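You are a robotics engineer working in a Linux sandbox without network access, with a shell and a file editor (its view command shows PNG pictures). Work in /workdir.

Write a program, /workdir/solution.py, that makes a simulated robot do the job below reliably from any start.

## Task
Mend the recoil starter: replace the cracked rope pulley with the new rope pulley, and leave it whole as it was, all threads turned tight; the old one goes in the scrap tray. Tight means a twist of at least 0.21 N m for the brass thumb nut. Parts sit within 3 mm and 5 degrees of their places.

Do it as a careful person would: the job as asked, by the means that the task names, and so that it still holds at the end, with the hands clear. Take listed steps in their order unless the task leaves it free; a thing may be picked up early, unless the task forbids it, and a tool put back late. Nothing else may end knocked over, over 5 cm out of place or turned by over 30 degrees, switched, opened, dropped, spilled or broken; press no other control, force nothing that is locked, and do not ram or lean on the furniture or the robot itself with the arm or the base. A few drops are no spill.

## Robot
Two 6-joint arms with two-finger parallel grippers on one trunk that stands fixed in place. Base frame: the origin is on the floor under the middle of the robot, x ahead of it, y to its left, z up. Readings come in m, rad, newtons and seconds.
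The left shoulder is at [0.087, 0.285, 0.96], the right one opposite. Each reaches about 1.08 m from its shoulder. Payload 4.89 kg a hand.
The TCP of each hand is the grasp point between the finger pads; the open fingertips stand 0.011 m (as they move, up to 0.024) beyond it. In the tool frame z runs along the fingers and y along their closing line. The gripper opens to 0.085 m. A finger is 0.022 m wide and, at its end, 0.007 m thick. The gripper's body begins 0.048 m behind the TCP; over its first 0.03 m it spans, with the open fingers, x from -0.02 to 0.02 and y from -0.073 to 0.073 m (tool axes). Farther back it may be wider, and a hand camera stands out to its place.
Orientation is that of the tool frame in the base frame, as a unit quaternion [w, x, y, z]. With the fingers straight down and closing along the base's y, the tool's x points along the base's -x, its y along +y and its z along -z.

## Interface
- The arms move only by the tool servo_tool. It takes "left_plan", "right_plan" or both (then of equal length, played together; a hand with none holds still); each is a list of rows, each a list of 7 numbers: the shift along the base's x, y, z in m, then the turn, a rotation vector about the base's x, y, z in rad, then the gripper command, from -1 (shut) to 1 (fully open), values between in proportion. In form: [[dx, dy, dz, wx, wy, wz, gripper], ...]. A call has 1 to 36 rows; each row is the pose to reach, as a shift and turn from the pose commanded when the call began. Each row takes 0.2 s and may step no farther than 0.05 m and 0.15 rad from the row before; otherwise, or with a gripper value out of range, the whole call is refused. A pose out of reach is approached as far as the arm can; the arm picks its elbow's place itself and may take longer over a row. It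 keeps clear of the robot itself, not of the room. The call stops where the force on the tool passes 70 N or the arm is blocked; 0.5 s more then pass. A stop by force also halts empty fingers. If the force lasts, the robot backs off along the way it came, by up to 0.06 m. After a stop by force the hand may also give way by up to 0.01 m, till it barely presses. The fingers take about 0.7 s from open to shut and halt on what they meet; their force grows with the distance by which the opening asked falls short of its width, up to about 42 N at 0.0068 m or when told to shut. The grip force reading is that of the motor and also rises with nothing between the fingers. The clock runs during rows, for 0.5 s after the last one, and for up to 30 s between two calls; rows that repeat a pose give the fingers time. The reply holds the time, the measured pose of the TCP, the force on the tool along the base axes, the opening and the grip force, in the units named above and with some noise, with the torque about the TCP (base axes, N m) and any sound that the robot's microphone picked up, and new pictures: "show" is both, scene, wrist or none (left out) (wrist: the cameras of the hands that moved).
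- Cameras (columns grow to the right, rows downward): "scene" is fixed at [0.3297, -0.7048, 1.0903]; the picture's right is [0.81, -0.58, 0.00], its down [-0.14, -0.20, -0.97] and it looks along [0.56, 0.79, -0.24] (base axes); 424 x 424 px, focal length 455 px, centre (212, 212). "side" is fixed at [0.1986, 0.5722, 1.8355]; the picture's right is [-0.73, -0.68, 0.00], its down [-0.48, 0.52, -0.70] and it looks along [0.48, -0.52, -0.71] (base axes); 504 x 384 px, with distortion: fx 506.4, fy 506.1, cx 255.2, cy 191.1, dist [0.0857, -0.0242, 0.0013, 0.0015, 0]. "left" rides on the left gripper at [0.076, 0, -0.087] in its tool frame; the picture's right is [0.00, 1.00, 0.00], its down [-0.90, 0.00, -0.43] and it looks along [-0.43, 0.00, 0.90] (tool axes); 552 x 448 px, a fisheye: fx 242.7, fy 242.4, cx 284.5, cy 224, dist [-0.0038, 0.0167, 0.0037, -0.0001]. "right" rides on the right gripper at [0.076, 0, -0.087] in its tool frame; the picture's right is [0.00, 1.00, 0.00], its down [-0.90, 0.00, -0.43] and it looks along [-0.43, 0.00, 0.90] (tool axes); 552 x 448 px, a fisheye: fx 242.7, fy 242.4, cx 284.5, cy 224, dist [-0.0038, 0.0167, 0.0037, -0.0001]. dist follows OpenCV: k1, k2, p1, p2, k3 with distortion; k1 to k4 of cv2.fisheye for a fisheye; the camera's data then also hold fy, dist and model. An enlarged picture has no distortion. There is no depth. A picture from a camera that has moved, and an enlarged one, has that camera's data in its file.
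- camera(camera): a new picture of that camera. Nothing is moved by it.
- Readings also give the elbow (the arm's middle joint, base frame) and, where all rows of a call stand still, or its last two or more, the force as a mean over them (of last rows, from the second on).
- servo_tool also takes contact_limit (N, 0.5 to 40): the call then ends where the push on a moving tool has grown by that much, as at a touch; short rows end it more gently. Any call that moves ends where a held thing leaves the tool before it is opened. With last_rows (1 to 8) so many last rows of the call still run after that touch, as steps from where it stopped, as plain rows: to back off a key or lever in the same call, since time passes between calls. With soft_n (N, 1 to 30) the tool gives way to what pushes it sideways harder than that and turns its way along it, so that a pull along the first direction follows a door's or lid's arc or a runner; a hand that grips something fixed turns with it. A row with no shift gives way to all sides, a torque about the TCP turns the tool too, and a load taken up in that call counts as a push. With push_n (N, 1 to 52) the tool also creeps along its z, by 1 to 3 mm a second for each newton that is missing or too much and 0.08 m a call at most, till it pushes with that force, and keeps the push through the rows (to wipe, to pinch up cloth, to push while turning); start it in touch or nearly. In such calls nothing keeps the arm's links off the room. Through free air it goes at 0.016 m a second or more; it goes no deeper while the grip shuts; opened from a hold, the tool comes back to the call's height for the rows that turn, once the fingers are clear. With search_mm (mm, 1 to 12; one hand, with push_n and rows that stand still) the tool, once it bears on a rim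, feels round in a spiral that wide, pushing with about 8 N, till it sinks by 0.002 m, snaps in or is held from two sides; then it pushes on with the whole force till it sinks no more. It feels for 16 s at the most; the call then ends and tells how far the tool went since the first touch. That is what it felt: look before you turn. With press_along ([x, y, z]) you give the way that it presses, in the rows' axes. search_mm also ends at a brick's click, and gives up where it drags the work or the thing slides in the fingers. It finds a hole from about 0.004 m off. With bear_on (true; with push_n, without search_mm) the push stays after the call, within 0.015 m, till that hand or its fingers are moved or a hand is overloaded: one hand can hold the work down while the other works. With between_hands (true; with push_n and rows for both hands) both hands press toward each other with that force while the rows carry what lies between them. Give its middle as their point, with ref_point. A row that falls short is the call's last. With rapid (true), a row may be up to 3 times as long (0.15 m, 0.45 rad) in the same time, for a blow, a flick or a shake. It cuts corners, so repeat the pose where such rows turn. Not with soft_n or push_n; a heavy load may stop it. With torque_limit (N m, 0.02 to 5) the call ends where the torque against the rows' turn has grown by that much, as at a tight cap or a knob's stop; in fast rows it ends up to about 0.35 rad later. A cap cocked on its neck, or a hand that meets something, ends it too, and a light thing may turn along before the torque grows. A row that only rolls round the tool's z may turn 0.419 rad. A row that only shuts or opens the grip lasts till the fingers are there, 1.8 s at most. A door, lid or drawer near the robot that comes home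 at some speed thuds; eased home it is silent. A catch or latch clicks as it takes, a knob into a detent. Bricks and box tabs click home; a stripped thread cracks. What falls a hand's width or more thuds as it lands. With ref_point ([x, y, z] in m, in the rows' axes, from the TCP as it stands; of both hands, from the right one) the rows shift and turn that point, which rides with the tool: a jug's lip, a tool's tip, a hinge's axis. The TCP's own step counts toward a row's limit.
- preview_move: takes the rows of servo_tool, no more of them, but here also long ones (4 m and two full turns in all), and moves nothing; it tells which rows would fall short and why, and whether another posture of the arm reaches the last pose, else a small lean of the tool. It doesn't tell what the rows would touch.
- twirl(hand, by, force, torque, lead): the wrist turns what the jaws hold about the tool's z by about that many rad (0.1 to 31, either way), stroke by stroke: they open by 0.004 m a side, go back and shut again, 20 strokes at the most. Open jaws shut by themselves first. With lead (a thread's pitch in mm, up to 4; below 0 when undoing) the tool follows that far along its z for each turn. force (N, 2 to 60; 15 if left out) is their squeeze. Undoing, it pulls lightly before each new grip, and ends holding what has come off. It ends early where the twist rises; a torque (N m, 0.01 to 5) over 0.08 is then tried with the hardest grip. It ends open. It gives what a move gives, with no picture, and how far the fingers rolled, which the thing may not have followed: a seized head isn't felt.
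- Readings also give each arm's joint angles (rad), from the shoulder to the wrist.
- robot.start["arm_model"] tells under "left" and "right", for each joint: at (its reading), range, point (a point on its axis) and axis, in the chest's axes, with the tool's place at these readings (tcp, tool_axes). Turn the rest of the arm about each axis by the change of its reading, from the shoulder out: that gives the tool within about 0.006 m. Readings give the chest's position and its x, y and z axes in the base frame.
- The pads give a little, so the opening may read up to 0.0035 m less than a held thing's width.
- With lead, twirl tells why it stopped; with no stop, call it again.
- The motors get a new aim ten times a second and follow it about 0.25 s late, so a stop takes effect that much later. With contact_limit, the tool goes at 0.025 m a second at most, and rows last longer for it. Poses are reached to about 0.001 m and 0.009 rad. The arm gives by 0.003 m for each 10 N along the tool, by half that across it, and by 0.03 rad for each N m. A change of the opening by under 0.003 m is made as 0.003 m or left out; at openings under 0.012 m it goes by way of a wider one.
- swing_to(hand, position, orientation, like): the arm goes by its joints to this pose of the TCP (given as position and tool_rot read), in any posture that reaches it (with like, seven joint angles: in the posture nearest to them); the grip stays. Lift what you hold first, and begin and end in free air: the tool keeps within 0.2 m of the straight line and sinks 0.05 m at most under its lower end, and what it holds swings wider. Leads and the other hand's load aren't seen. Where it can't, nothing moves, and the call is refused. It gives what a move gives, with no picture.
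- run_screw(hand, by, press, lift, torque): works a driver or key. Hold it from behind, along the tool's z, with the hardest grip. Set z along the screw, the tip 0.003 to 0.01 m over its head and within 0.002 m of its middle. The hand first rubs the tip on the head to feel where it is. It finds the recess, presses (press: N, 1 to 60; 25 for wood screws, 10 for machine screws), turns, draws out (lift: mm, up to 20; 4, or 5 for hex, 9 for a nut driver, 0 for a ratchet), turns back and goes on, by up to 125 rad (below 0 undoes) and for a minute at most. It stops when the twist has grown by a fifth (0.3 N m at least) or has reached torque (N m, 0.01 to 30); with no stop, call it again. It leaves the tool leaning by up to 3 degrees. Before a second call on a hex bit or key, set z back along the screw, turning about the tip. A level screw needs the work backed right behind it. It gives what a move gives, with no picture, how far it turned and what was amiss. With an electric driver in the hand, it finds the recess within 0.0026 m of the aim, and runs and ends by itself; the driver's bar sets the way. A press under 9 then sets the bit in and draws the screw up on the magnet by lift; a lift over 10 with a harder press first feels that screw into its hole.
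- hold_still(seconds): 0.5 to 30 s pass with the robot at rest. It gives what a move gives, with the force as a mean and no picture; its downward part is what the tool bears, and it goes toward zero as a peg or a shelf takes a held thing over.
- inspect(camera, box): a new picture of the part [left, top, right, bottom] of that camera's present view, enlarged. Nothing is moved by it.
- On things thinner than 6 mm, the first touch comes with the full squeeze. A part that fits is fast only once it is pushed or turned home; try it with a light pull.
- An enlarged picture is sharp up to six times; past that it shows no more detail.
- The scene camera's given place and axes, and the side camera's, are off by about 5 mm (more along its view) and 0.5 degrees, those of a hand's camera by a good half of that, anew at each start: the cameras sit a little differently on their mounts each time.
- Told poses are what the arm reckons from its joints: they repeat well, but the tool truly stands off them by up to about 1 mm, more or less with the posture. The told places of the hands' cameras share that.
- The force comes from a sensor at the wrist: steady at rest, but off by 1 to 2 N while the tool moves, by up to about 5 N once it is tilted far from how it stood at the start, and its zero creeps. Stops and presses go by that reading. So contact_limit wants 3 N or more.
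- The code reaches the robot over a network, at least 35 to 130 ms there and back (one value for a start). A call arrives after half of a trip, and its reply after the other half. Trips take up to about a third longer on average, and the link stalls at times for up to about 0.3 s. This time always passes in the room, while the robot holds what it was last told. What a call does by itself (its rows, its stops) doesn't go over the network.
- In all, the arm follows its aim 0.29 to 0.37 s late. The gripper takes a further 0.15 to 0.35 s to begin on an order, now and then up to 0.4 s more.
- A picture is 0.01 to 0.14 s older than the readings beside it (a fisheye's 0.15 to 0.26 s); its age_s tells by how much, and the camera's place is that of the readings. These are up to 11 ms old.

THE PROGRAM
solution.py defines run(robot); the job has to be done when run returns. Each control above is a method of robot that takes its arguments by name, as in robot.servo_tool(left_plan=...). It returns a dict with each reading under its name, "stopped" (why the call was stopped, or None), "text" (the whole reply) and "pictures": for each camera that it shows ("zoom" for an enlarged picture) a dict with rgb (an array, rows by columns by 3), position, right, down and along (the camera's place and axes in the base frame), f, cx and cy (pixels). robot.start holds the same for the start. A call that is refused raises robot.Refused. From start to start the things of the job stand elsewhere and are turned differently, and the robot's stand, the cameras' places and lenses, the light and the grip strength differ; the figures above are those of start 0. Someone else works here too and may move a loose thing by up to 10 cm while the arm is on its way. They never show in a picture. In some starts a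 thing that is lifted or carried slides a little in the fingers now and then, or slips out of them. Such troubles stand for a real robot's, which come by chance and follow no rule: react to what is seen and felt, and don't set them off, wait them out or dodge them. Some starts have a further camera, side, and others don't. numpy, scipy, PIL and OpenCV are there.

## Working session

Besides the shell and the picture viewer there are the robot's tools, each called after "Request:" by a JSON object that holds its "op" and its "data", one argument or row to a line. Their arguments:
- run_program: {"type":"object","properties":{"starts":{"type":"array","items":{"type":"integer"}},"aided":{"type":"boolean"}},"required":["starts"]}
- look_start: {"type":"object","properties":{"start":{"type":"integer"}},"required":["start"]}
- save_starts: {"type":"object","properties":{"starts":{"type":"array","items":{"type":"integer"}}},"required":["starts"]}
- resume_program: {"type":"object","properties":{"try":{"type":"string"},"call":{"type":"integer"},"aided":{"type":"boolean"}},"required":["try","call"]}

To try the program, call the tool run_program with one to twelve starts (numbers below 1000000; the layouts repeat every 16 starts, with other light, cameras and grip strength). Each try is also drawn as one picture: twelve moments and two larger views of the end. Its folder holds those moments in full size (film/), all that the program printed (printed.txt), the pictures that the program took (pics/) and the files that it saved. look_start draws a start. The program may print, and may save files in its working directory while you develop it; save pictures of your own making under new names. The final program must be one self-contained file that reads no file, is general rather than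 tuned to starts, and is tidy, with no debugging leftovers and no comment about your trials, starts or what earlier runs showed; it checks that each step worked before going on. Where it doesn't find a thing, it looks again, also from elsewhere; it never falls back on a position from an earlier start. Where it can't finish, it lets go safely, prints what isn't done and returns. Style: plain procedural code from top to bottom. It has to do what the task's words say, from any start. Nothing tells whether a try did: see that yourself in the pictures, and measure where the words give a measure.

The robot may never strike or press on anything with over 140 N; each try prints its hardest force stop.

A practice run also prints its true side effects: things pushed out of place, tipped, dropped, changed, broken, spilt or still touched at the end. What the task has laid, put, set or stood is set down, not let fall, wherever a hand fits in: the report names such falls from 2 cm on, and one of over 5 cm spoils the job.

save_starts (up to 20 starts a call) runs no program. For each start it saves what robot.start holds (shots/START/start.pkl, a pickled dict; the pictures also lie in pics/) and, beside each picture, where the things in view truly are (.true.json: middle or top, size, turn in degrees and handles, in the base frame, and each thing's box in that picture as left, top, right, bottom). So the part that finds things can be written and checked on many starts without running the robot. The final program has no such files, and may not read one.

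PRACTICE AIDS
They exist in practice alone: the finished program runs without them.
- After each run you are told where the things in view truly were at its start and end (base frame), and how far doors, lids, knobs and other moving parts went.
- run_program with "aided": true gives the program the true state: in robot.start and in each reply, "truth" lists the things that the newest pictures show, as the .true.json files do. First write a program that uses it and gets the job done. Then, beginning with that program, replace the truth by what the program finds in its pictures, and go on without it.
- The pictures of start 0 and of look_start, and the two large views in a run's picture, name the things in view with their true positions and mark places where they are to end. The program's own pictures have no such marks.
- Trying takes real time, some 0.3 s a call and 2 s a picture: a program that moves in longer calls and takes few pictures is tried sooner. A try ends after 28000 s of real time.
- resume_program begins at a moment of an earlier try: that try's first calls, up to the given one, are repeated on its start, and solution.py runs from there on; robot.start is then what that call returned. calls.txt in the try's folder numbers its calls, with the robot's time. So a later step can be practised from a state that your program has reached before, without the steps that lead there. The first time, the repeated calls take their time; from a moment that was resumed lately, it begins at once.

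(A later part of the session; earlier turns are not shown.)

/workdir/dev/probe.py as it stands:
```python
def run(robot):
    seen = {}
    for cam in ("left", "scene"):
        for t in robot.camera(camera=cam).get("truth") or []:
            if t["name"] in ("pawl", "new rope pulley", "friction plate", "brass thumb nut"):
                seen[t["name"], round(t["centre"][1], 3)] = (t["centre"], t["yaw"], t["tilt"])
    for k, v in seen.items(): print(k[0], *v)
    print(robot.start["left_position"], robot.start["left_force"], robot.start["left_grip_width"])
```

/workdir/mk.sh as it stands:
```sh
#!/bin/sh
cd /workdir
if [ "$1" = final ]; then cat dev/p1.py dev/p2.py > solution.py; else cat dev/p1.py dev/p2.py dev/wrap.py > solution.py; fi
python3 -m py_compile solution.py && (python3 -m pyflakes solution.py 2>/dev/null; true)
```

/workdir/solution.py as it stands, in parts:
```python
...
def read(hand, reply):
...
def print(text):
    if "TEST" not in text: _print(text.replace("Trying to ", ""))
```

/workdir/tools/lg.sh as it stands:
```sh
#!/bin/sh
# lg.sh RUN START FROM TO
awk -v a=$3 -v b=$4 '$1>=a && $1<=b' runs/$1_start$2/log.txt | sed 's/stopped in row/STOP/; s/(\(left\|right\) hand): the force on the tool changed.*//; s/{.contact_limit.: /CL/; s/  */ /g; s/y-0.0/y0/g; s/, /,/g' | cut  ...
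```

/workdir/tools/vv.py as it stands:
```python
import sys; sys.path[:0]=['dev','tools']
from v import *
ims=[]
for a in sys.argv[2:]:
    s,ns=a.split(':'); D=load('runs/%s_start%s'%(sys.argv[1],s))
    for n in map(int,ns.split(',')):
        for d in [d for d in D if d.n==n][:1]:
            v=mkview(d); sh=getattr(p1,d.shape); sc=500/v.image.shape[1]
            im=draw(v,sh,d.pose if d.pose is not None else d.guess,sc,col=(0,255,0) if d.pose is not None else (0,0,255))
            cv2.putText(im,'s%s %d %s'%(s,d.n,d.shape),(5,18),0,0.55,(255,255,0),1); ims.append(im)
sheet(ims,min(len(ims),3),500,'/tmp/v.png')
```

```bash
cd /workdir; N=$(grep "TROUBLE" runs/060_start243/log.txt | tail -1 | awk '{print $1}'); tools/lg.sh 060 243 $((N-4)) 490 200 | uniq -f2 | cut -c1-165 | grep -v "close_on\|w3[78]\.\|free_hand"
```

```text
381 693.5 locate NUT guess (813.8 350.7 740.8 y171.3 t0.0) -> (814.5 350.8 739.6 y171.3 t0.0) s0.77 
382 695.3 . l (814.8 350.8 767.3 y0.2 t0.0) w45.3 F [0.2,0.1,-0.1] Tz 0.02 j-0.08 
383 697.7 . l (814.8 350.8 767.1 y0.2 t0.0) w27.3 F [-0.1,0.4,0.6] Tz 0.02 j-0.08 
383 697.7 > carry left 
384 699.8 . l (814.4 350.6 790.3 y0.2 t0.0) w27.3 F [0.2,1.0,-0.7] Tz 0.02 j-0.08 CL10} 
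385 701.5 . l (831.0 285.5 821.6 y-0.1 t0.2) w19.5 F [-0.1,1.2,0.2] Tz 0.01 j0.00 STOP 6 (left hand): the held thing left the tool; the commanded pose is now the mea
385 701.5 ! TROUBLE carry it slipped out of the fingers
385 701.5 ! TROUBLE start_thread it slipped out of the fingers
386 702.8 . l (831.0 285.4 821.4 y-0.1 t0.1) w39.7 F [-0.2,1.2,-0.1] Tz 0.02 j-0.00 
387 704.6 . l (831.0 285.5 875.6 y-0.1 t0.1) w39.7 F [0.6,0.5,-0.8] Tz -0.01 j-0.00 
387 704.6 > start_thread left thumb nut
387 704.6 > take left thumb nut
387 704.6 > reach_for left thumb nut 
387 704.6 > search left thumb nut 
388 706.5 . l (830.6 285.4 955.3 y-0.1 t0.1) w39.7 F [-0.2,0.4,-0.3] Tz 0.0 j-0.00 
389 708.3 . l (750.9 285.8 995.4 y-0.1 t11.3) w39.7 F [0.1,0.7,0.3] Tz -0.02 j-0.00 
390 708.3 recognise NUT_ON_SIDE(831.9 326.4 743.3 y-35.9 t5.2)s0.75 true
391 718.0 . l (831.7 326.1 888.3 y-0.2 t0.3) w39.7 F [0.1,0.8,-0.2] Tz 0.02 j-0.06 
392 718.0 recognise NUT_ON_SIDE(834.3 328.5 743.3 y144.8 t0.0)s0.72 true
393 722.6 . l (831.6 326.0 888.4 y-125.3 t0.3) w39.7 F [-0.2,0.6,0.1] Tz 0.0 j-2.24 
394 724.2 . l (837.4 332.1 835.3 y-125.1 t0.2) w39.7 F [0.4,1.1,0.4] Tz 0.02 j-2.24 
395 724.2 locate NUT_ON_SIDE guess (834.3 328.5 743.3 y144.8 t0.0) -> (836.6 330.3 743.3 y143.9 t0.0) s0.63 
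396 726.7 . l (837.4 332.2 835.3 y-125.1 t0.2) w43.7 F [0.7,0.8,0.1] Tz 0.02 j-2.24 
397 728.1 . l (839.7 334.6 820.0 y-126.0 t0.2) w43.7 F [0.4,0.3,0.5] Tz 0.02 j-2.26 
398 731.0 . l (839.7 334.5 775.1 y-126.0 t0.2) w43.7 F [-0.2,0.6,0.0] Tz 0.01 j-2.26 CL3.0} 
399 731.0 locate NUT_ON_SIDE guess (836.6 330.3 743.3 y143.9 t0.0) -> (836.7 330.5 743.3 y144.0 t0.0) s0.62 
400 733.1 . l (839.7 334.4 775.2 y-126.0 t0.4) w43.7 F [0.0,0.9,0.1] Tz 0.02 j-2.26 
401 735.5 . l (839.6 334.4 775.1 y-126.0 t0.4) w27.3 F [0.3,1.3,0.4] Tz 0.0 j-2.26 
401 735.5 > tip_over left
401 735.5 > carry left 
402 737.5 . l (839.5 334.3 794.7 y-126.0 t0.4) w27.3 F [-0.6,1.0,-1.0] Tz 0.02 j-2.26 CL10} 
403 740.3 . l (840.0 335.2 794.6 y89.8 t0.4) w27.3 F [-0.2,0.8,-0.2] Tz 0.01 j1.50 
404 743.4 . l (747.0 438.2 795.0 y90.2 t0.1) w27.3 F [-0.2,0.1,-0.6] Tz 0.0 j1.35 
405 743.4 locate NUT_ON_SIDE guess (746.9 443.1 763.2 y0.1 t0.3) -> (747.2 445.3 759.6 y0.4 t0.0) s0.78 
406 745.5 . l (746.8 438.0 807.2 y90.2 t0.1) w27.3 F [-0.2,0.7,-0.4] Tz 0.01 j1.35 
407 748.5 . l (747.2 459.1 807.3 y90.2 t66.0) w27.3 F [-1.9,-1.8,-0.6] Tz 0.27 j0.59 
408 751.0 . l (746.9 459.1 774.9 y90.2 t66.0) w27.3 F [-0.4,-1.5,-0.3] Tz 0.08 j0.59 CL3.0} 
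409 752.9 . l (747.1 459.1 767.7 y90.2 t66.0) w27.3 F [-0.4,-0.9,0.5] Tz 0.12 j0.59 CL3.0} STOP 6 
410 754.1 . l (747.1 459.2 767.7 y90.2 t66.0) w27.3 F [-0.5,-0.7,1.0] Tz 0.12 j0.59 CL3.0} STOP 3 
411 755.6 . l (747.1 459.2 767.7 y90.2 t66.0) w44.3 F [-0.7,-0.8,0.7] Tz 0.11 j0.59 
412 758.6 . l (746.8 443.0 858.8 y90.0 t0.5) w44.3 F [-0.1,0.2,0.6] Tz 0.02 j1.34 
412 758.6 > reach_for left thumb nut 
412 758.6 > search left thumb nut 
413 760.5 . l (746.6 443.1 938.7 y90.0 t0.3) w44.3 F [0.1,0.5,-0.9] Tz 0.01 j1.34 
414 762.1 . l (747.1 442.8 938.8 y-0.3 t0.4) w44.3 F [-0.1,0.1,-0.3] Tz 0.0 j-0.23 
415 763.9 . l (667.3 429.6 995.3 y-0.2 t11.7) w44.3 F [-0.1,0.6,-0.6] Tz 0.03 j-0.26 
416 763.9 recognise NUT_UPSIDE_DOWN(743.1 447.0 753.2 y0.0 t17.0)s0.91 true
417 772.2 . l (743.0 447.1 897.8 y0.2 t0.2) w44.3 F [-0.5,0.6,-0.1] Tz 0.02 j-0.24 
418 772.2 recognise NUT(747.1 447.3 741.7 y-1.1 t1.0)s0.88 true
418 772.2 plan NUT turn 45 w28 shift 0 (747.0 447.2 768.1 y45.0 t0.0)
419 779.1 . l (747.2 447.2 828.1 y44.9 t0.1) w44.3 F [-0.6,0.2,0.5] Tz 0.02 j0.55 
420 779.1 locate NUT guess (747.1 447.3 741.7 y-1.1 t1.0) -> (747.2 447.0 740.0 y-1.1 t1.0) s0.87 
420 779.1 plan NUT turn 45 w28 shift 0 (747.1 447.0 766.4 y45.0 t0.0)
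421 781.0 . l (747.1 447.2 828.1 y44.8 t0.1) w44.3 F [-0.4,0.5,0.4] Tz 0.03 j0.55 
422 782.4 . l (747.2 447.2 811.6 y44.8 t0.1) w44.3 F [-0.3,0.4,0.2] Tz 0.01 j0.55 
423 785.6 . l (747.2 447.0 766.3 y44.8 t0.1) w44.3 F [0.0,0.8,0.5] Tz 0.03 j0.55 CL3.0} 
424 785.6 locate NUT guess (747.2 447.0 740.0 y-1.1 t1.0) -> (747.4 447.0 740.0 y-1.1 t1.0) s0.88 
425 787.3 . l (747.7 446.5 766.3 y45.2 t0.3) w44.3 F [0.5,0.7,0.5] Tz 0.03 j0.56 
426 789.5 . l (747.6 446.6 766.5 y45.2 t0.3) w27.6 F [0.3,0.7,0.3] Tz 0.03 j0.56 
426 789.5 > carry left 
427 791.6 . l (747.3 446.8 790.1 y45.2 t0.3) w27.6 F [-0.3,0.8,-0.9] Tz 0.01 j0.56 CL10} 
428 796.8 . l (855.6 189.2 865.9 y0.2 t0.8) w27.6 F [-0.5,1.1,-0.8] Tz 0.02 j0.12 
429 796.8 locate HOUSING guess (855.4 189.4 745.2 y0.1 t0.0) -> (855.3 189.3 745.2 y0.1 t0.0) s0.95 
430 799.4 . l (855.7 189.3 865.8 y158.0 t0.8) w27.6 F [-0.1,-0.2,-0.8] Tz 0.02 j2.88 
431 799.4 locate HOUSING guess (855.3 189.3 745.2 y0.1 t0.0) -> (855.1 189.4 745.2 y0.5 t0.0) s0.93 
432 799.4 locate NUT guess (855.2 189.1 839.3 y111.7 t1.5) -> (855.4 189.5 839.3 y111.7 t1.5) s0.80 
433 801.6 . l (854.7 188.5 861.7 y157.9 t0.9) w27.6 F [-0.5,0.0,-0.3] Tz 0.03 j2.88 
434 803.1 . l (855.0 189.4 856.9 y157.9 t0.8) w27.6 F [-0.2,0.3,1.2] Tz 0.02 j2.87 CL3.0} STOP 4 
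435 804.4 . l (855.0 189.5 856.9 y158.2 t0.9) w27.6 F [-0.5,-0.3,1.2] Tz 0.04 j2.88 CL3.0} STOP 3 
436 805.6 . l (855.0 189.5 856.9 y158.2 t0.9) w27.6 F [-0.2,-0.1,3.0] Tz 0.04 j2.88 
437 809.3 . l (855.0 189.2 855.3 y-172.0 t0.8) w27.3 F [0.6,0.5,0.8] Tz 0.04 j-2.88 {'torque_limit': 0.1} 
438 811.0 . l (855.0 189.2 855.3 y-172.0 t0.9) w27.3 F [-0.6,0.2,-0.3] Tz 0.01 j-2.88 CL4.0} STOP 5 
442 819.2 . l (854.9 189.0 855.4 y158.4 t0.1) w27.6 F [0.2,0.6,0.4] Tz 0.01 j2.88 
443 825.0 . l (855.1 189.0 854.3 y-172.0 t0.2) w27.3 F [-1.6,1.2,0.4] Tz 0.04 j-2.88 {'torque_limit': 0.1} 
447 834.0 . l (855.1 189.0 854.4 y158.1 t0.2) w27.3 F [-0.1,0.2,0.2] Tz 0.03 j2.88 
448 837.8 . l (854.9 189.1 853.6 y-171.6 t0.2) w27.3 F [0.0,0.8,-0.3] Tz 0.06 j-2.88 {'torque_limit': 0.1} 
452 846.0 . l (855.0 189.1 853.6 y157.9 t0.2) w27.3 F [0.0,0.2,-0.3] Tz 0.0 j2.87 
453 850.1 . l (854.9 189.2 852.4 y-171.7 t0.1) w27.3 F [0.3,0.4,0.8] Tz 0.06 j-2.88 {'torque_limit': 0.1} 
457 858.6 . l (855.1 189.3 852.5 y158.3 t0.2) w27.3 F [-2.3,-1.1,0.9] Tz 0.0 j2.88 
458 864.7 . l (855.3 189.3 851.3 y-172.0 t0.3) w27.3 F [0.3,0.3,2.5] Tz 0.04 j-2.88 {'torque_limit': 0.1} 
462 873.3 . l (855.4 189.3 850.9 y158.0 t0.1) w27.3 F [-0.3,1.0,0.1] Tz 0.03 j2.88 
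463 877.0 . l (855.5 189.2 849.7 y-171.6 t0.0) w27.3 F [0.1,-0.1,0.0] Tz 0.05 j-2.88 {'torque_limit': 0.1} 
467 885.6 . l (854.5 189.6 849.7 y158.0 t0.3) w26.7 F [0.0,0.6,0.2] Tz 0.03 j2.88 
468 888.3 . l (855.2 189.5 849.0 y-37.8 t0.2) w27.3 F [-2.2,2.6,-0.4] Tz -0.12 j-0.54 {'torque_limit': 0.1} STOP 11 (left hand): the torque grew by the amount asked;
468 888.3 > tighten left thumb nut 
472 894.2 . l (854.7 189.2 849.1 y22.0 t0.3) w27.3 F [1.2,-1.6,0.1] Tz 0.01 j0.50 
473 895.5 . l (854.7 189.2 849.1 y20.7 t0.3) w27.3 F [-0.1,-0.2,-0.8] Tz 0.12 j0.48 
474 896.9 . l (854.7 189.2 849.1 y18.9 t0.2) w27.3 F [-0.2,0.7,-0.5] Tz 0.14 j0.45 
475 898.3 . l (854.8 189.2 849.1 y17.1 t0.3) w27.3 F [0.7,0.1,0.0] Tz 0.1 j0.42 
476 899.6 . l (854.8 189.2 849.1 y15.3 t0.2) w27.3 F [-0.7,-0.5,-0.3] Tz 0.22 j0.39 
477 901.0 . l (854.8 189.2 849.1 y13.7 t0.2) w27.3 F [-0.8,-0.2,0.3] Tz 0.27 j0.36 
478 902.4 . l (854.8 189.2 849.1 y12.1 t0.2) w27.3 F [-0.6,-0.9,0.2] Tz 0.27 j0.33 
479 903.7 . l (854.7 189.2 849.1 y10.4 t0.2) w27.3 F [0.2,-0.2,0.1] Tz 0.18 j0.30 
480 905.1 . l (854.8 189.2 849.1 y8.8 t0.1) w27.3 F [0.3,0.6,-0.5] Tz 0.29 j0.28 
481 906.4 . l (854.8 189.2 849.1 y7.3 t0.1) w27.3 F [-0.5,1.0,-0.1] Tz 0.45 j0.25 
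481 906.4 > release left 
482 908.0 . l (854.8 189.2 849.1 y6.8 t0.1) w44.3 F [-0.6,1.5,-0.4] Tz 0.02 j0.24 
483 909.8 . l (854.4 189.3 909.5 y6.8 t0.1) w44.3 F [0.4,-0.2,0.7] Tz 0.01 j0.24 
484 909.8 locate NUT guess (855.2 189.4 822.2 y-14.7 t0.0) -> (855.2 189.2 822.2 y-14.7 t0.0) s0.81 
484 909.8 > persist withdraw 
485 912.4 . l (854.5 189.4 988.8 y6.8 t0.1) w44.3 F [0.0,0.4,-0.2] Tz 0.02 j0.24 
486 916.0 . l (510.0 420.6 1049.7 y-0.5 t0.3) w44.3 F [-0.6,0.1,0.0] Tz 0.02 j-0.31 
486 916.0 > persist withdraw 
```

```bash
cd /workdir; cp dev/probe.py solution.py; export OMP_NUM_THREADS=1; python3 tools/vv.py 060 243:484 244:$(grep "locate NUT" runs/060_start244/log.txt | tail -1 | awk '{print $1}')
```

```text
(no output)
```

Request:
{"op": "resume_program", "data": {
  "try": "060_start243",
  "call": 485,
  "aided": true
}}

```text
start 243: the program ran to its end; ended at 913 s after 2 calls; force stops 0; side effects: none; picture: runs/061_start243/film.png
truly, at the start (base frame, m): new rope pulley middle [0.908, -0.258, 0.766], turned 51.0 degrees; pawl middle [0.864, 0.176, 0.802], turned 28.0 degrees; pawl middle [0.846, 0.204, 0.802], turned -152.0 degrees; friction plate middle [0.855, 0.19, 0.816], turned -90.0 degrees; brass thumb nut middle [0.855, 0.19, 0.83], turned -90.0 degrees; cracked rope pulley middle [0.855, 0.19, 0.786], turned -90.0 degrees; scrap top [0.913, -0.035, 0.75], turned 31.0 degrees; starter housing middle [0.855, 0.19, 0.789], turned -90.0 degrees; starter board middle [0.855, -0.01, 0.743], turned -90.0 degrees
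truly, at the end (base frame, m): new rope pulley middle [0.856, 0.19, 0.786], turned 91.0 degrees; pawl middle [0.865, 0.176, 0.802], turned 28.0 degrees; pawl middle [0.846, 0.205, 0.802], turned -153.0 degrees; friction plate middle [0.856, 0.19, 0.816], turned -90.0 degrees; brass thumb nut middle [0.855, 0.19, 0.83], turned -155.0 degrees; cracked rope pulley middle [0.913, -0.034, 0.77], turned -100.0 degrees; scrap top [0.913, -0.035, 0.75], turned 31.0 degrees; starter housing middle [0.855, 0.19, 0.789], turned -90.0 degrees; starter board middle [0.855, -0.01, 0.743], turned -90.0 degrees; scrap tray middle [0.913, -0.035, 0.759], turned 31.0 degrees; recoil starter leaflet middle [1.141, 0.027, 0.873], turned -88.0 degrees
new rope pulley [0.856, 0.19, 0.786] 91.0 0
pawl [0.865, 0.176, 0.802] 28.0 0
pawl [0.846, 0.205, 0.802] -153.0 0
friction plate [0.856, 0.19, 0.816] -90.0 0
brass thumb nut [0.855, 0.19, 0.83] -155.0 0
[0.8545, 0.1892, 0.9889] [0.0, 0.4, -0.2] 0.0443
```

View /tmp/v.png

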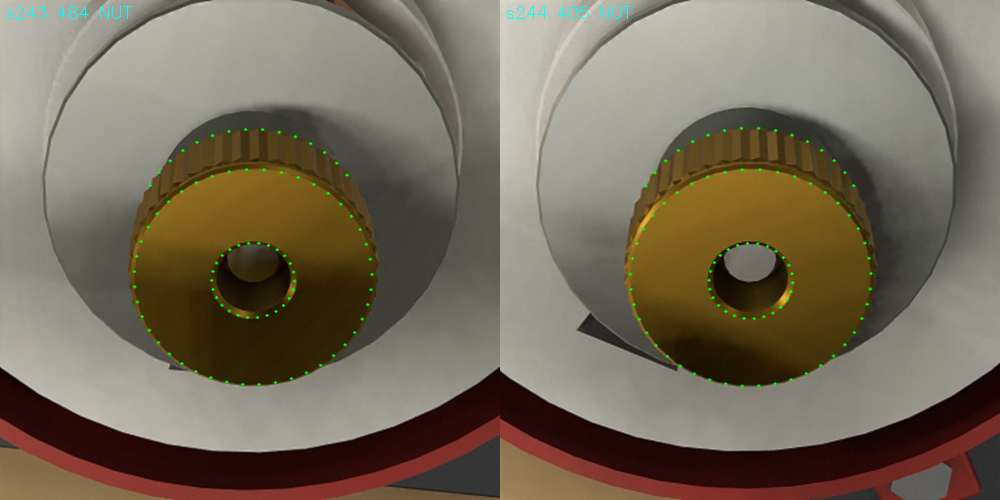

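```bash
cd /workdir; ./mk.sh final; wc -l solution.py; awk 'length>110' solution.py | wc -l; grep -n -i "open(\|pickle\|truth\|debug\|trial\|start [0-9]\|TODO\|import " solution.py; grep -n "print(" solution.py; sed -n '/^def drag_clear/,/^def close_on/p' solution.py; sed -n '/^def find(/,/^def find_from/p' solution.py; cp solution.py dev/final_v9.py; md5sum solution.py
python3 - <<'E'
import ast,re
src=open('/workdir/solution.py').read(); t=ast.parse(src)
names=[n.name for n in t.body if isinstance(n,ast.FunctionDef)]+[x.id for n in t.body if isinstance(n,ast.Assign) for tg in n.targets for x in ast.walk(tg) if isinstance(x,ast.Name)]
print('unused:',[n for n in names if len(re.findall(r'\b'+n+r'\b',src))<2])
E
```

```text
1396 solution.py
0
9:from types import SimpleNamespace
11:import cv2
12:import numpy as np
13:from numpy.linalg import inv, norm
14:from scipy.ndimage import map_coordinates
15:from scipy.optimize import least_squares
16:from scipy.spatial.transform import Rotation
1208:            print(f"The thumb nut is tightened to {most:.2f} N m.")
1352:        print(f"Trying to {name}: {trouble}.")
1396:    print("Not done: " + "; ".join(step[0] for step in steps) if steps else "The starter is mended.")
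def drag_clear(job, hand, thing):
    """Press the shut fingertips on the free half of a thing that is hemmed in, and draw it out."""
    top, around = apply(thing.pose, np.array([0, 0, thing.shape.height])), ring(1, 0)[:, :3] / MM
    x, y, _ = -level_at(job, thing, top + (thing.shape.radius + 5 * MM) * around) @ around
    away = upright(top, np.arctan2(y, x))
    goal = tool_pose(apply(away, np.array([0.011, 0, finger_reach(0)])), wrap(yaw_of(away), np.pi))
    travel(hand, raised(goal, 0.045))
    set_fingers(hand, 0)
    if MM < sink(hand, raised(goal, -6 * MM), 2 * MM) < 11 * MM:
        servo(hand, [[*(max(k, 0) * 1.5 * MM * away[:3, 0]), 0, 0, 0] for k in range(-4, 11)], push_n=6)
    rise(hand, HOVER)
    thing.lost, thing.failed_grips = True, []


def reach_for(job, hand, thing, least_lean=0.0):
    """Bring the open fingers round a thing, trying one grip after another till they find room,
    and see that it is still between them."""
    def plan():
        return plan_grip(job, hand, thing, least_lean)

    if thing.lost:
        search(job, hand, thing, 0.16)
    for _ in range(4):
        find(job, hand, thing, lambda: plan() @ frame((0, 0, -HOVER)))
        goal = plan()
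        set_fingers(hand, hand.grip.opening)
        move(hand, goal @ frame((0, 0, -0.045)))
        landing = feel_down(hand, goal, 8 * MM if thing.shape is PAWL_ON_SIDE else 0)
        if landing[2, 3] < goal[2, 3] + 5 * MM:
            break
        thing.failed_grips.append(hand.grip)
        move(hand, goal @ frame((0, 0, -HOVER)))
    else:
        if not thing.mounted:
            drag_clear(job, hand, thing)
        raise Trouble("the fingers find no room round it")
    pose = spot_check(hand, thing, 8 * MM)
    if pose is None or abs(landing[:3, 1] @ (pose - thing.pose)[:3, 3]) > (hand.width - hand.grip.width) / 2:
        raise Trouble("it is no longer between the fingers")
    goal, thing.pose = levelled(pose) @ inv(levelled(thing.pose)) @ landing, pose
    move(hand, raised(goal, landing[2, 3] - goal[2, 3]))


def close_on(hand, thing, squeeze):
def find(job, hand, thing, hover):
    """Bring the hand to hover(), which follows the thing's pose, and measure the thing from there."""
    withdraw(hand.other)
    for _ in range(4):
        travel(hand, hover())
        pose = spot_check(hand, thing, 0.02)
        if pose is None:
            search(job, hand, thing, 0.16)
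            continue
        expected, thing.pose = thing.pose, pose
        if apart(expected, pose) < 0.015:
            return
    raise Trouble(f"the {thing.name} cannot be made out from close by")


def find_from_above(job, hand, thing):
1ec195ecf330b995a046c7ee25e6f46c  solution.py
unused: []
```

Request:
{"op": "run_program", "data": {
  "starts": [310,311,312,313,314,315,316,317,318,319,320,321]
}}

```text
start 310: the program ran to its end; ended at 733 s after 407 calls; force stops 0; side effects: none; picture: runs/062_start310/film.png
truly, at the start (base frame, m): new rope pulley middle [0.81, -0.191, 0.766], turned 165.0 degrees; pawl middle [0.896, 0.254, 0.802], turned -152.0 degrees; friction plate middle [0.905, 0.24, 0.816], turned -90.0 degrees; brass thumb nut middle [0.905, 0.24, 0.83], turned -90.0 degrees; cracked rope pulley middle [0.905, 0.24, 0.786], turned -90.0 degrees; scrap top [0.865, 0.031, 0.75], turned -179.0 degrees
truly, at the end (base frame, m): new rope pulley middle [0.905, 0.24, 0.786], turned 90.0 degrees; pawl middle [0.915, 0.226, 0.802], turned 29.0 degrees; pawl middle [0.896, 0.254, 0.802], turned -152.0 degrees; friction plate middle [0.905, 0.239, 0.816], turned -90.0 degrees; brass thumb nut middle [0.905, 0.24, 0.83], turned 38.0 degrees; cracked rope pulley middle [0.865, 0.031, 0.77], turned -90.0 degrees; scrap top [0.865, 0.031, 0.75], turned -179.0 degrees
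The thumb nut is tightened to 0.38 N m.
The starter is mended.

start 311: the program ran to its end; ended at 748 s after 431 calls; force stops 0; side effects: none; picture: runs/062_start311/film.png
truly, at the start (base frame, m): new rope pulley middle [0.924, -0.274, 0.766], turned 18.0 degrees; pawl middle [0.846, 0.204, 0.802], turned -152.0 degrees; friction plate middle [0.855, 0.19, 0.816], turned -90.0 degrees; brass thumb nut middle [0.855, 0.19, 0.83], turned -90.0 degrees; cracked rope pulley middle [0.855, 0.19, 0.786], turned -90.0 degrees; scrap top [0.942, -0.035, 0.75], turned -90.0 degrees; starter housing middle [0.855, 0.19, 0.789], turned -90.0 degrees
truly, at the end (base frame, m): new rope pulley middle [0.855, 0.19, 0.786], turned 90.0 degrees; pawl middle [0.865, 0.175, 0.802], turned 28.0 degrees; pawl middle [0.846, 0.204, 0.802], turned -152.0 degrees; friction plate middle [0.855, 0.19, 0.816], turned -90.0 degrees; brass thumb nut middle [0.855, 0.19, 0.83], turned 36.0 degrees; cracked rope pulley middle [0.943, -0.036, 0.77], turned -105.0 degrees; scrap top [0.942, -0.035, 0.75], turned -90.0 degrees
The thumb nut is tightened to 0.39 N m.
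The starter is mended.

start 312: the program ran to its end; ended at 733 s after 403 calls; force stops 0; side effects: none; picture: runs/062_start312/film.png
truly, at the start (base frame, m): new rope pulley middle [0.784, -0.172, 0.766], turned 136.0 degrees; pawl middle [0.846, 0.254, 0.802], turned -152.0 degrees; friction plate middle [0.855, 0.24, 0.816], turned -90.0 degrees; brass thumb nut middle [0.855, 0.24, 0.83], turned -90.0 degrees; cracked rope pulley middle [0.855, 0.24, 0.786], turned -90.0 degrees; scrap top [0.779, 0.031, 0.75], turned -147.0 degrees
truly, at the end (base frame, m): new rope pulley middle [0.855, 0.239, 0.786], turned 91.0 degrees; pawl middle [0.865, 0.225, 0.802], turned 29.0 degrees; pawl middle [0.846, 0.253, 0.802], turned -152.0 degrees; friction plate middle [0.855, 0.24, 0.816], turned -90.0 degrees; brass thumb nut middle [0.855, 0.239, 0.83], turned 37.0 degrees; cracked rope pulley middle [0.779, 0.029, 0.77], turned -90.0 degrees; scrap top [0.779, 0.03, 0.75], turned -147.0 degrees
The thumb nut is tightened to 0.40 N m.
The starter is mended.

start 313: the program ran to its end; ended at 747 s after 402 calls; force stops 0; side effects: none; picture: runs/062_start313/film.png
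truly, at the start (base frame, m): new rope pulley middle [0.82, -0.293, 0.766], turned -119.0 degrees; pawl middle [0.864, 0.126, 0.802], turned 28.0 degrees; pawl middle [0.846, 0.154, 0.802], turned -152.0 degrees; friction plate middle [0.855, 0.14, 0.816], turned -90.0 degrees; brass thumb nut middle [0.855, 0.14, 0.83], turned -90.0 degrees; cracked rope pulley middle [0.855, 0.14, 0.786], turned -90.0 degrees; scrap top [0.779, -0.093, 0.75], turned -99.0 degrees; scrap tray middle [0.779, -0.093, 0.759], turned -99.0 degrees; starter housing middle [0.855, 0.14, 0.789], turned -90.0 degrees
truly, at the end (base frame, m): new rope pulley middle [0.855, 0.14, 0.786], turned -89.0 degrees; pawl middle [0.864, 0.126, 0.802], turned 29.0 degrees; pawl middle [0.846, 0.154, 0.802], turned -152.0 degrees; friction plate middle [0.855, 0.14, 0.816], turned -90.0 degrees; brass thumb nut middle [0.855, 0.14, 0.83], turned 37.0 degrees; cracked rope pulley middle [0.779, -0.094, 0.77], turned -90.0 degrees; scrap top [0.779, -0.093, 0.75], turned -99.0 degrees
The thumb nut is tightened to 0.44 N m.
The starter is mended.

start 314: the program ran to its end; ended at 798 s after 440 calls; force stops 0; side effects: none; picture: runs/062_start314/film.png
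truly, at the start (base frame, m): new rope pulley middle [0.801, -0.216, 0.766], turned 20.0 degrees; pawl middle [0.864, 0.176, 0.802], turned 28.0 degrees; friction plate middle [0.855, 0.19, 0.816], turned -90.0 degrees; brass thumb nut middle [0.855, 0.19, 0.83], turned -90.0 degrees; cracked rope pulley middle [0.855, 0.19, 0.786], turned -90.0 degrees; scrap top [0.865, -0.03, 0.75], turned -90.0 degrees; starter housing middle [0.855, 0.19, 0.789], turned -90.0 degrees
truly, at the end (base frame, m): new rope pulley middle [0.855, 0.19, 0.786], turned 91.0 degrees; pawl middle [0.865, 0.176, 0.802], turned 28.0 degrees; pawl middle [0.846, 0.205, 0.802], turned -152.0 degrees; friction plate middle [0.856, 0.19, 0.816], turned -91.0 degrees; brass thumb nut middle [0.855, 0.19, 0.83], turned 31.0 degrees; cracked rope pulley middle [0.865, -0.03, 0.77], turned -104.0 degrees; scrap top [0.865, -0.03, 0.75], turned -90.0 degrees
Trying to take off the friction plate: it slipped out of the fingers.
Trying to fit the near pawl: it is no longer between the fingers.
The thumb nut is tightened to 0.37 N m.
The starter is mended.

start 315: the program ran to its end; ended at 706 s after 401 calls; force stops 0; side effects: none; picture: runs/062_start315/film.png
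truly, at the start (base frame, m): new rope pulley middle [0.831, -0.273, 0.766], turned 120.0 degrees; pawl middle [0.846, 0.204, 0.802], turned -152.0 degrees; friction plate middle [0.855, 0.19, 0.816], turned -90.0 degrees; brass thumb nut middle [0.855, 0.19, 0.83], turned -90.0 degrees; cracked rope pulley middle [0.855, 0.19, 0.786], turned -90.0 degrees; scrap top [0.825, -0.022, 0.75], turned 41.0 degrees
truly, at the end (base frame, m): new rope pulley middle [0.855, 0.19, 0.786], turned 91.0 degrees; pawl middle [0.865, 0.176, 0.802], turned 29.0 degrees; pawl middle [0.846, 0.205, 0.802], turned -153.0 degrees; friction plate middle [0.855, 0.19, 0.816], turned -89.0 degrees; brass thumb nut middle [0.855, 0.19, 0.83], turned 40.0 degrees; cracked rope pulley middle [0.826, -0.023, 0.77], turned -90.0 degrees; scrap top [0.825, -0.022, 0.75], turned 41.0 degrees
The thumb nut is tightened to 0.38 N m.
The starter is mended.

start 316: the program ran to its end; ended at 746 s after 419 calls; force stops 0; side effects: none; picture: runs/062_start316/film.png
truly, at the start (base frame, m): new rope pulley middle [0.775, -0.293, 0.766], turned 93.0 degrees; pawl middle [0.864, 0.126, 0.802], turned 28.0 degrees; pawl middle [0.846, 0.154, 0.802], turned -152.0 degrees; friction plate middle [0.855, 0.14, 0.816], turned -90.0 degrees; brass thumb nut middle [0.855, 0.14, 0.83], turned -90.0 degrees; cracked rope pulley middle [0.855, 0.14, 0.786], turned -90.0 degrees; scrap top [0.816, -0.094, 0.75], turned -126.0 degrees; starter housing middle [0.855, 0.14, 0.789], turned -90.0 degrees; scrap tray middle [0.816, -0.094, 0.759], turned -126.0 degrees
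truly, at the end (base frame, m): new rope pulley middle [0.855, 0.14, 0.786], turned 90.0 degrees; pawl middle [0.865, 0.125, 0.802], turned 29.0 degrees; pawl middle [0.846, 0.154, 0.802], turned -152.0 degrees; friction plate middle [0.855, 0.139, 0.816], turned -90.0 degrees; brass thumb nut middle [0.855, 0.139, 0.83], turned 38.0 degrees; cracked rope pulley middle [0.816, -0.094, 0.77], turned -95.0 degrees; scrap top [0.816, -0.095, 0.75], turned -126.0 degrees
Trying to fit the near pawl: it is no longer between the fingers.
The thumb nut is tightened to 0.40 N m.
The starter is mended.

start 317: the program ran to its end; ended at 725 s after 408 calls; force stops 0; side effects: none; picture: runs/062_start317/film.png
truly, at the start (base frame, m): new rope pulley middle [0.798, -0.243, 0.766], turned -92.0 degrees; pawl middle [0.864, 0.176, 0.802], turned 28.0 degrees; pawl middle [0.846, 0.204, 0.802], turned -152.0 degrees; friction plate middle [0.855, 0.19, 0.816], turned -90.0 degrees; brass thumb nut middle [0.855, 0.19, 0.83], turned -90.0 degrees; cracked rope pulley middle [0.855, 0.19, 0.786], turned -90.0 degrees; scrap top [0.866, -0.008, 0.75], turned 99.0 degrees; starter housing middle [0.855, 0.19, 0.789], turned -90.0 degrees; starter board middle [0.855, -0.01, 0.743], turned -90.0 degrees; scrap tray middle [0.866, -0.008, 0.759], turned 99.0 degrees
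truly, at the end (base frame, m): new rope pulley middle [0.855, 0.189, 0.786], turned -90.0 degrees; pawl middle [0.865, 0.175, 0.802], turned 28.0 degrees; pawl middle [0.846, 0.203, 0.802], turned -151.0 degrees; friction plate middle [0.855, 0.189, 0.816], turned -91.0 degrees; brass thumb nut middle [0.855, 0.189, 0.83], turned 34.0 degrees; cracked rope pulley middle [0.866, -0.009, 0.77], turned -99.0 degrees; scrap top [0.866, -0.008, 0.75], turned 99.0 degrees
The thumb nut is tightened to 0.35 N m.
The starter is mended.

start 318: the program ran to its end; ended at 726 s after 404 calls; force stops 0; side effects: none; picture: runs/062_start318/film.png
truly, at the start (base frame, m): new rope pulley middle [0.955, -0.165, 0.766], turned 108.0 degrees; pawl middle [0.914, 0.226, 0.802], turned 28.0 degrees; pawl middle [0.896, 0.254, 0.802], turned -152.0 degrees; friction plate middle [0.905, 0.24, 0.816], turned -90.0 degrees; brass thumb nut middle [0.905, 0.24, 0.83], turned -90.0 degrees; cracked rope pulley middle [0.905, 0.24, 0.786], turned -90.0 degrees; scrap top [0.849, 0.009, 0.75], turned -81.0 degrees; scrap tray middle [0.849, 0.009, 0.759], turned -81.0 degrees
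truly, at the end (base frame, m): new rope pulley middle [0.905, 0.24, 0.786], turned 90.0 degrees; pawl middle [0.915, 0.226, 0.802], turned 28.0 degrees; pawl middle [0.896, 0.253, 0.802], turned -152.0 degrees; friction plate middle [0.905, 0.24, 0.816], turned -90.0 degrees; brass thumb nut middle [0.905, 0.24, 0.83], turned 37.0 degrees; cracked rope pulley middle [0.848, 0.008, 0.77], turned -90.0 degrees; scrap top [0.849, 0.009, 0.75], turned -81.0 degrees
The thumb nut is tightened to 0.38 N m.
The starter is mended.

start 319: the program ran to its end; ended at 841 s after 458 calls; force stops 0; side effects: none; picture: runs/062_start319/film.png
truly, at the start (base frame, m): new rope pulley middle [0.954, -0.298, 0.766], turned -72.0 degrees; pawl middle [0.896, 0.154, 0.802], turned -152.0 degrees; friction plate middle [0.905, 0.14, 0.816], turned -90.0 degrees; brass thumb nut middle [0.905, 0.14, 0.83], turned -90.0 degrees; cracked rope pulley middle [0.905, 0.14, 0.786], turned -90.0 degrees; scrap top [0.969, -0.088, 0.75], turned 74.0 degrees; starter housing middle [0.905, 0.14, 0.789], turned -90.0 degrees
truly, at the end (base frame, m): new rope pulley middle [0.905, 0.139, 0.786], turned -90.0 degrees; pawl middle [0.915, 0.125, 0.802], turned 28.0 degrees; pawl middle [0.896, 0.153, 0.802], turned -152.0 degrees; friction plate middle [0.905, 0.139, 0.816], turned -90.0 degrees; brass thumb nut middle [0.905, 0.14, 0.83], turned 37.0 degrees; cracked rope pulley middle [0.966, -0.088, 0.77], turned -111.0 degrees; scrap top [0.969, -0.088, 0.75], turned 74.0 degrees
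Trying to find the parts: the new pulley is not where the fingers feel for it.
The thumb nut is tightened to 0.36 N m.
The starter is mended.

start 320: the program ran to its end; ended at 703 s after 410 calls; force stops 0; side effects: none; picture: runs/062_start320/film.png
truly, at the start (base frame, m): new rope pulley middle [0.928, -0.298, 0.766], turned -67.0 degrees; pawl middle [0.864, 0.126, 0.802], turned 28.0 degrees; pawl middle [0.846, 0.154, 0.802], turned -152.0 degrees; friction plate middle [0.855, 0.14, 0.816], turned -90.0 degrees; brass thumb nut middle [0.855, 0.14, 0.83], turned -90.0 degrees; cracked rope pulley middle [0.855, 0.14, 0.786], turned -90.0 degrees; scrap top [0.806, -0.07, 0.75], turned 59.0 degrees; scrap tray middle [0.806, -0.07, 0.759], turned 59.0 degrees; starter board middle [0.855, -0.06, 0.743], turned -90.0 degrees
truly, at the end (base frame, m): new rope pulley middle [0.855, 0.14, 0.786], turned -88.0 degrees; pawl middle [0.865, 0.125, 0.802], turned 28.0 degrees; pawl middle [0.846, 0.153, 0.802], turned -150.0 degrees; friction plate middle [0.855, 0.14, 0.816], turned -90.0 degrees; brass thumb nut middle [0.855, 0.14, 0.83], turned 37.0 degrees; cracked rope pulley middle [0.807, -0.071, 0.77], turned -90.0 degrees; scrap top [0.806, -0.07, 0.75], turned 59.0 degrees
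The thumb nut is tightened to 0.41 N m.
The starter is mended.

start 321: the program ran to its end; ended at 910 s after 502 calls; force stops 0; side effects: none; picture: runs/062_start321/film.png
truly, at the start (base frame, m): new rope pulley middle [0.81, -0.281, 0.766], turned 106.0 degrees; pawl middle [0.864, 0.176, 0.802], turned 28.0 degrees; pawl middle [0.846, 0.204, 0.802], turned -152.0 degrees; friction plate middle [0.855, 0.19, 0.816], turned -90.0 degrees; brass thumb nut middle [0.855, 0.19, 0.83], turned -90.0 degrees; cracked rope pulley middle [0.855, 0.19, 0.786], turned -90.0 degrees; scrap top [0.895, -0.051, 0.75], turned 89.0 degrees; scrap tray middle [0.895, -0.051, 0.759], turned 89.0 degrees; starter housing middle [0.855, 0.19, 0.789], turned -90.0 degrees; starter board middle [0.855, -0.01, 0.743], turned -90.0 degrees
truly, at the end (base frame, m): new rope pulley middle [0.856, 0.19, 0.786], turned 90.0 degrees; pawl middle [0.865, 0.176, 0.802], turned 29.0 degrees; pawl middle [0.846, 0.204, 0.802], turned -152.0 degrees; friction plate middle [0.856, 0.19, 0.816], turned -94.0 degrees; brass thumb nut middle [0.855, 0.19, 0.83], turned 37.0 degrees; cracked rope pulley middle [0.892, -0.051, 0.77], turned -104.0 degrees; scrap top [0.895, -0.051, 0.75], turned 89.0 degrees
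Trying to fit the new pulley: it slipped out of the fingers.
Trying to fit the far pawl: it slipped out of the fingers.
The thumb nut is tightened to 0.37 N m.
The starter is mended.
```

View /workdir/runs/062_start321/film.png

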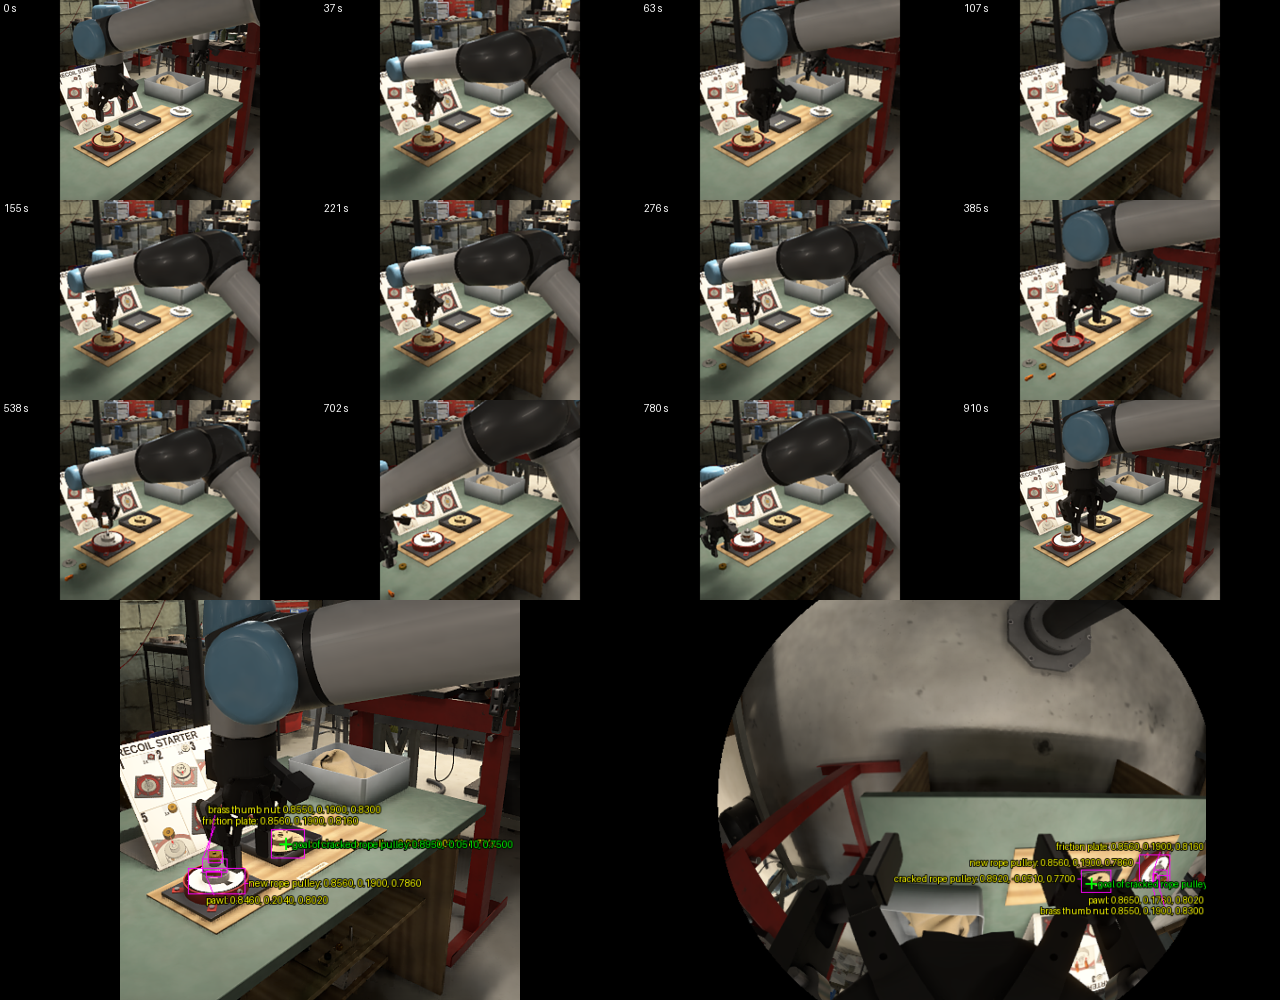

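```bash
cd /workdir; md5sum solution.py runs/062_start321/solution.py; cat runs/062_start*/printed.txt | sort | uniq -c | sort -rn
```

```text
1ec195ecf330b995a046c7ee25e6f46c  solution.py
1ec195ecf330b995a046c7ee25e6f46c  runs/062_start321/solution.py
     12 The starter is mended.
      3 The thumb nut is tightened to 0.38 N m.
      2 Trying to fit the near pawl: it is no longer between the fingers.
      2 The thumb nut is tightened to 0.40 N m.
      2 The thumb nut is tightened to 0.37 N m.
      1 Trying to take off the friction plate: it slipped out of the fingers.
      1 Trying to fit the new pulley: it slipped out of the fingers.
      1 Trying to fit the far pawl: it slipped out of the fingers.
      1 Trying to find the parts: the new pulley is not where the fingers feel for it.
      1 The thumb nut is tightened to 0.44 N m.
      1 The thumb nut is tightened to 0.41 N m.
      1 The thumb nut is tightened to 0.39 N m.
      1 The thumb nut is tightened to 0.36 N m.
      1 The thumb nut is tightened to 0.35 N m.
```

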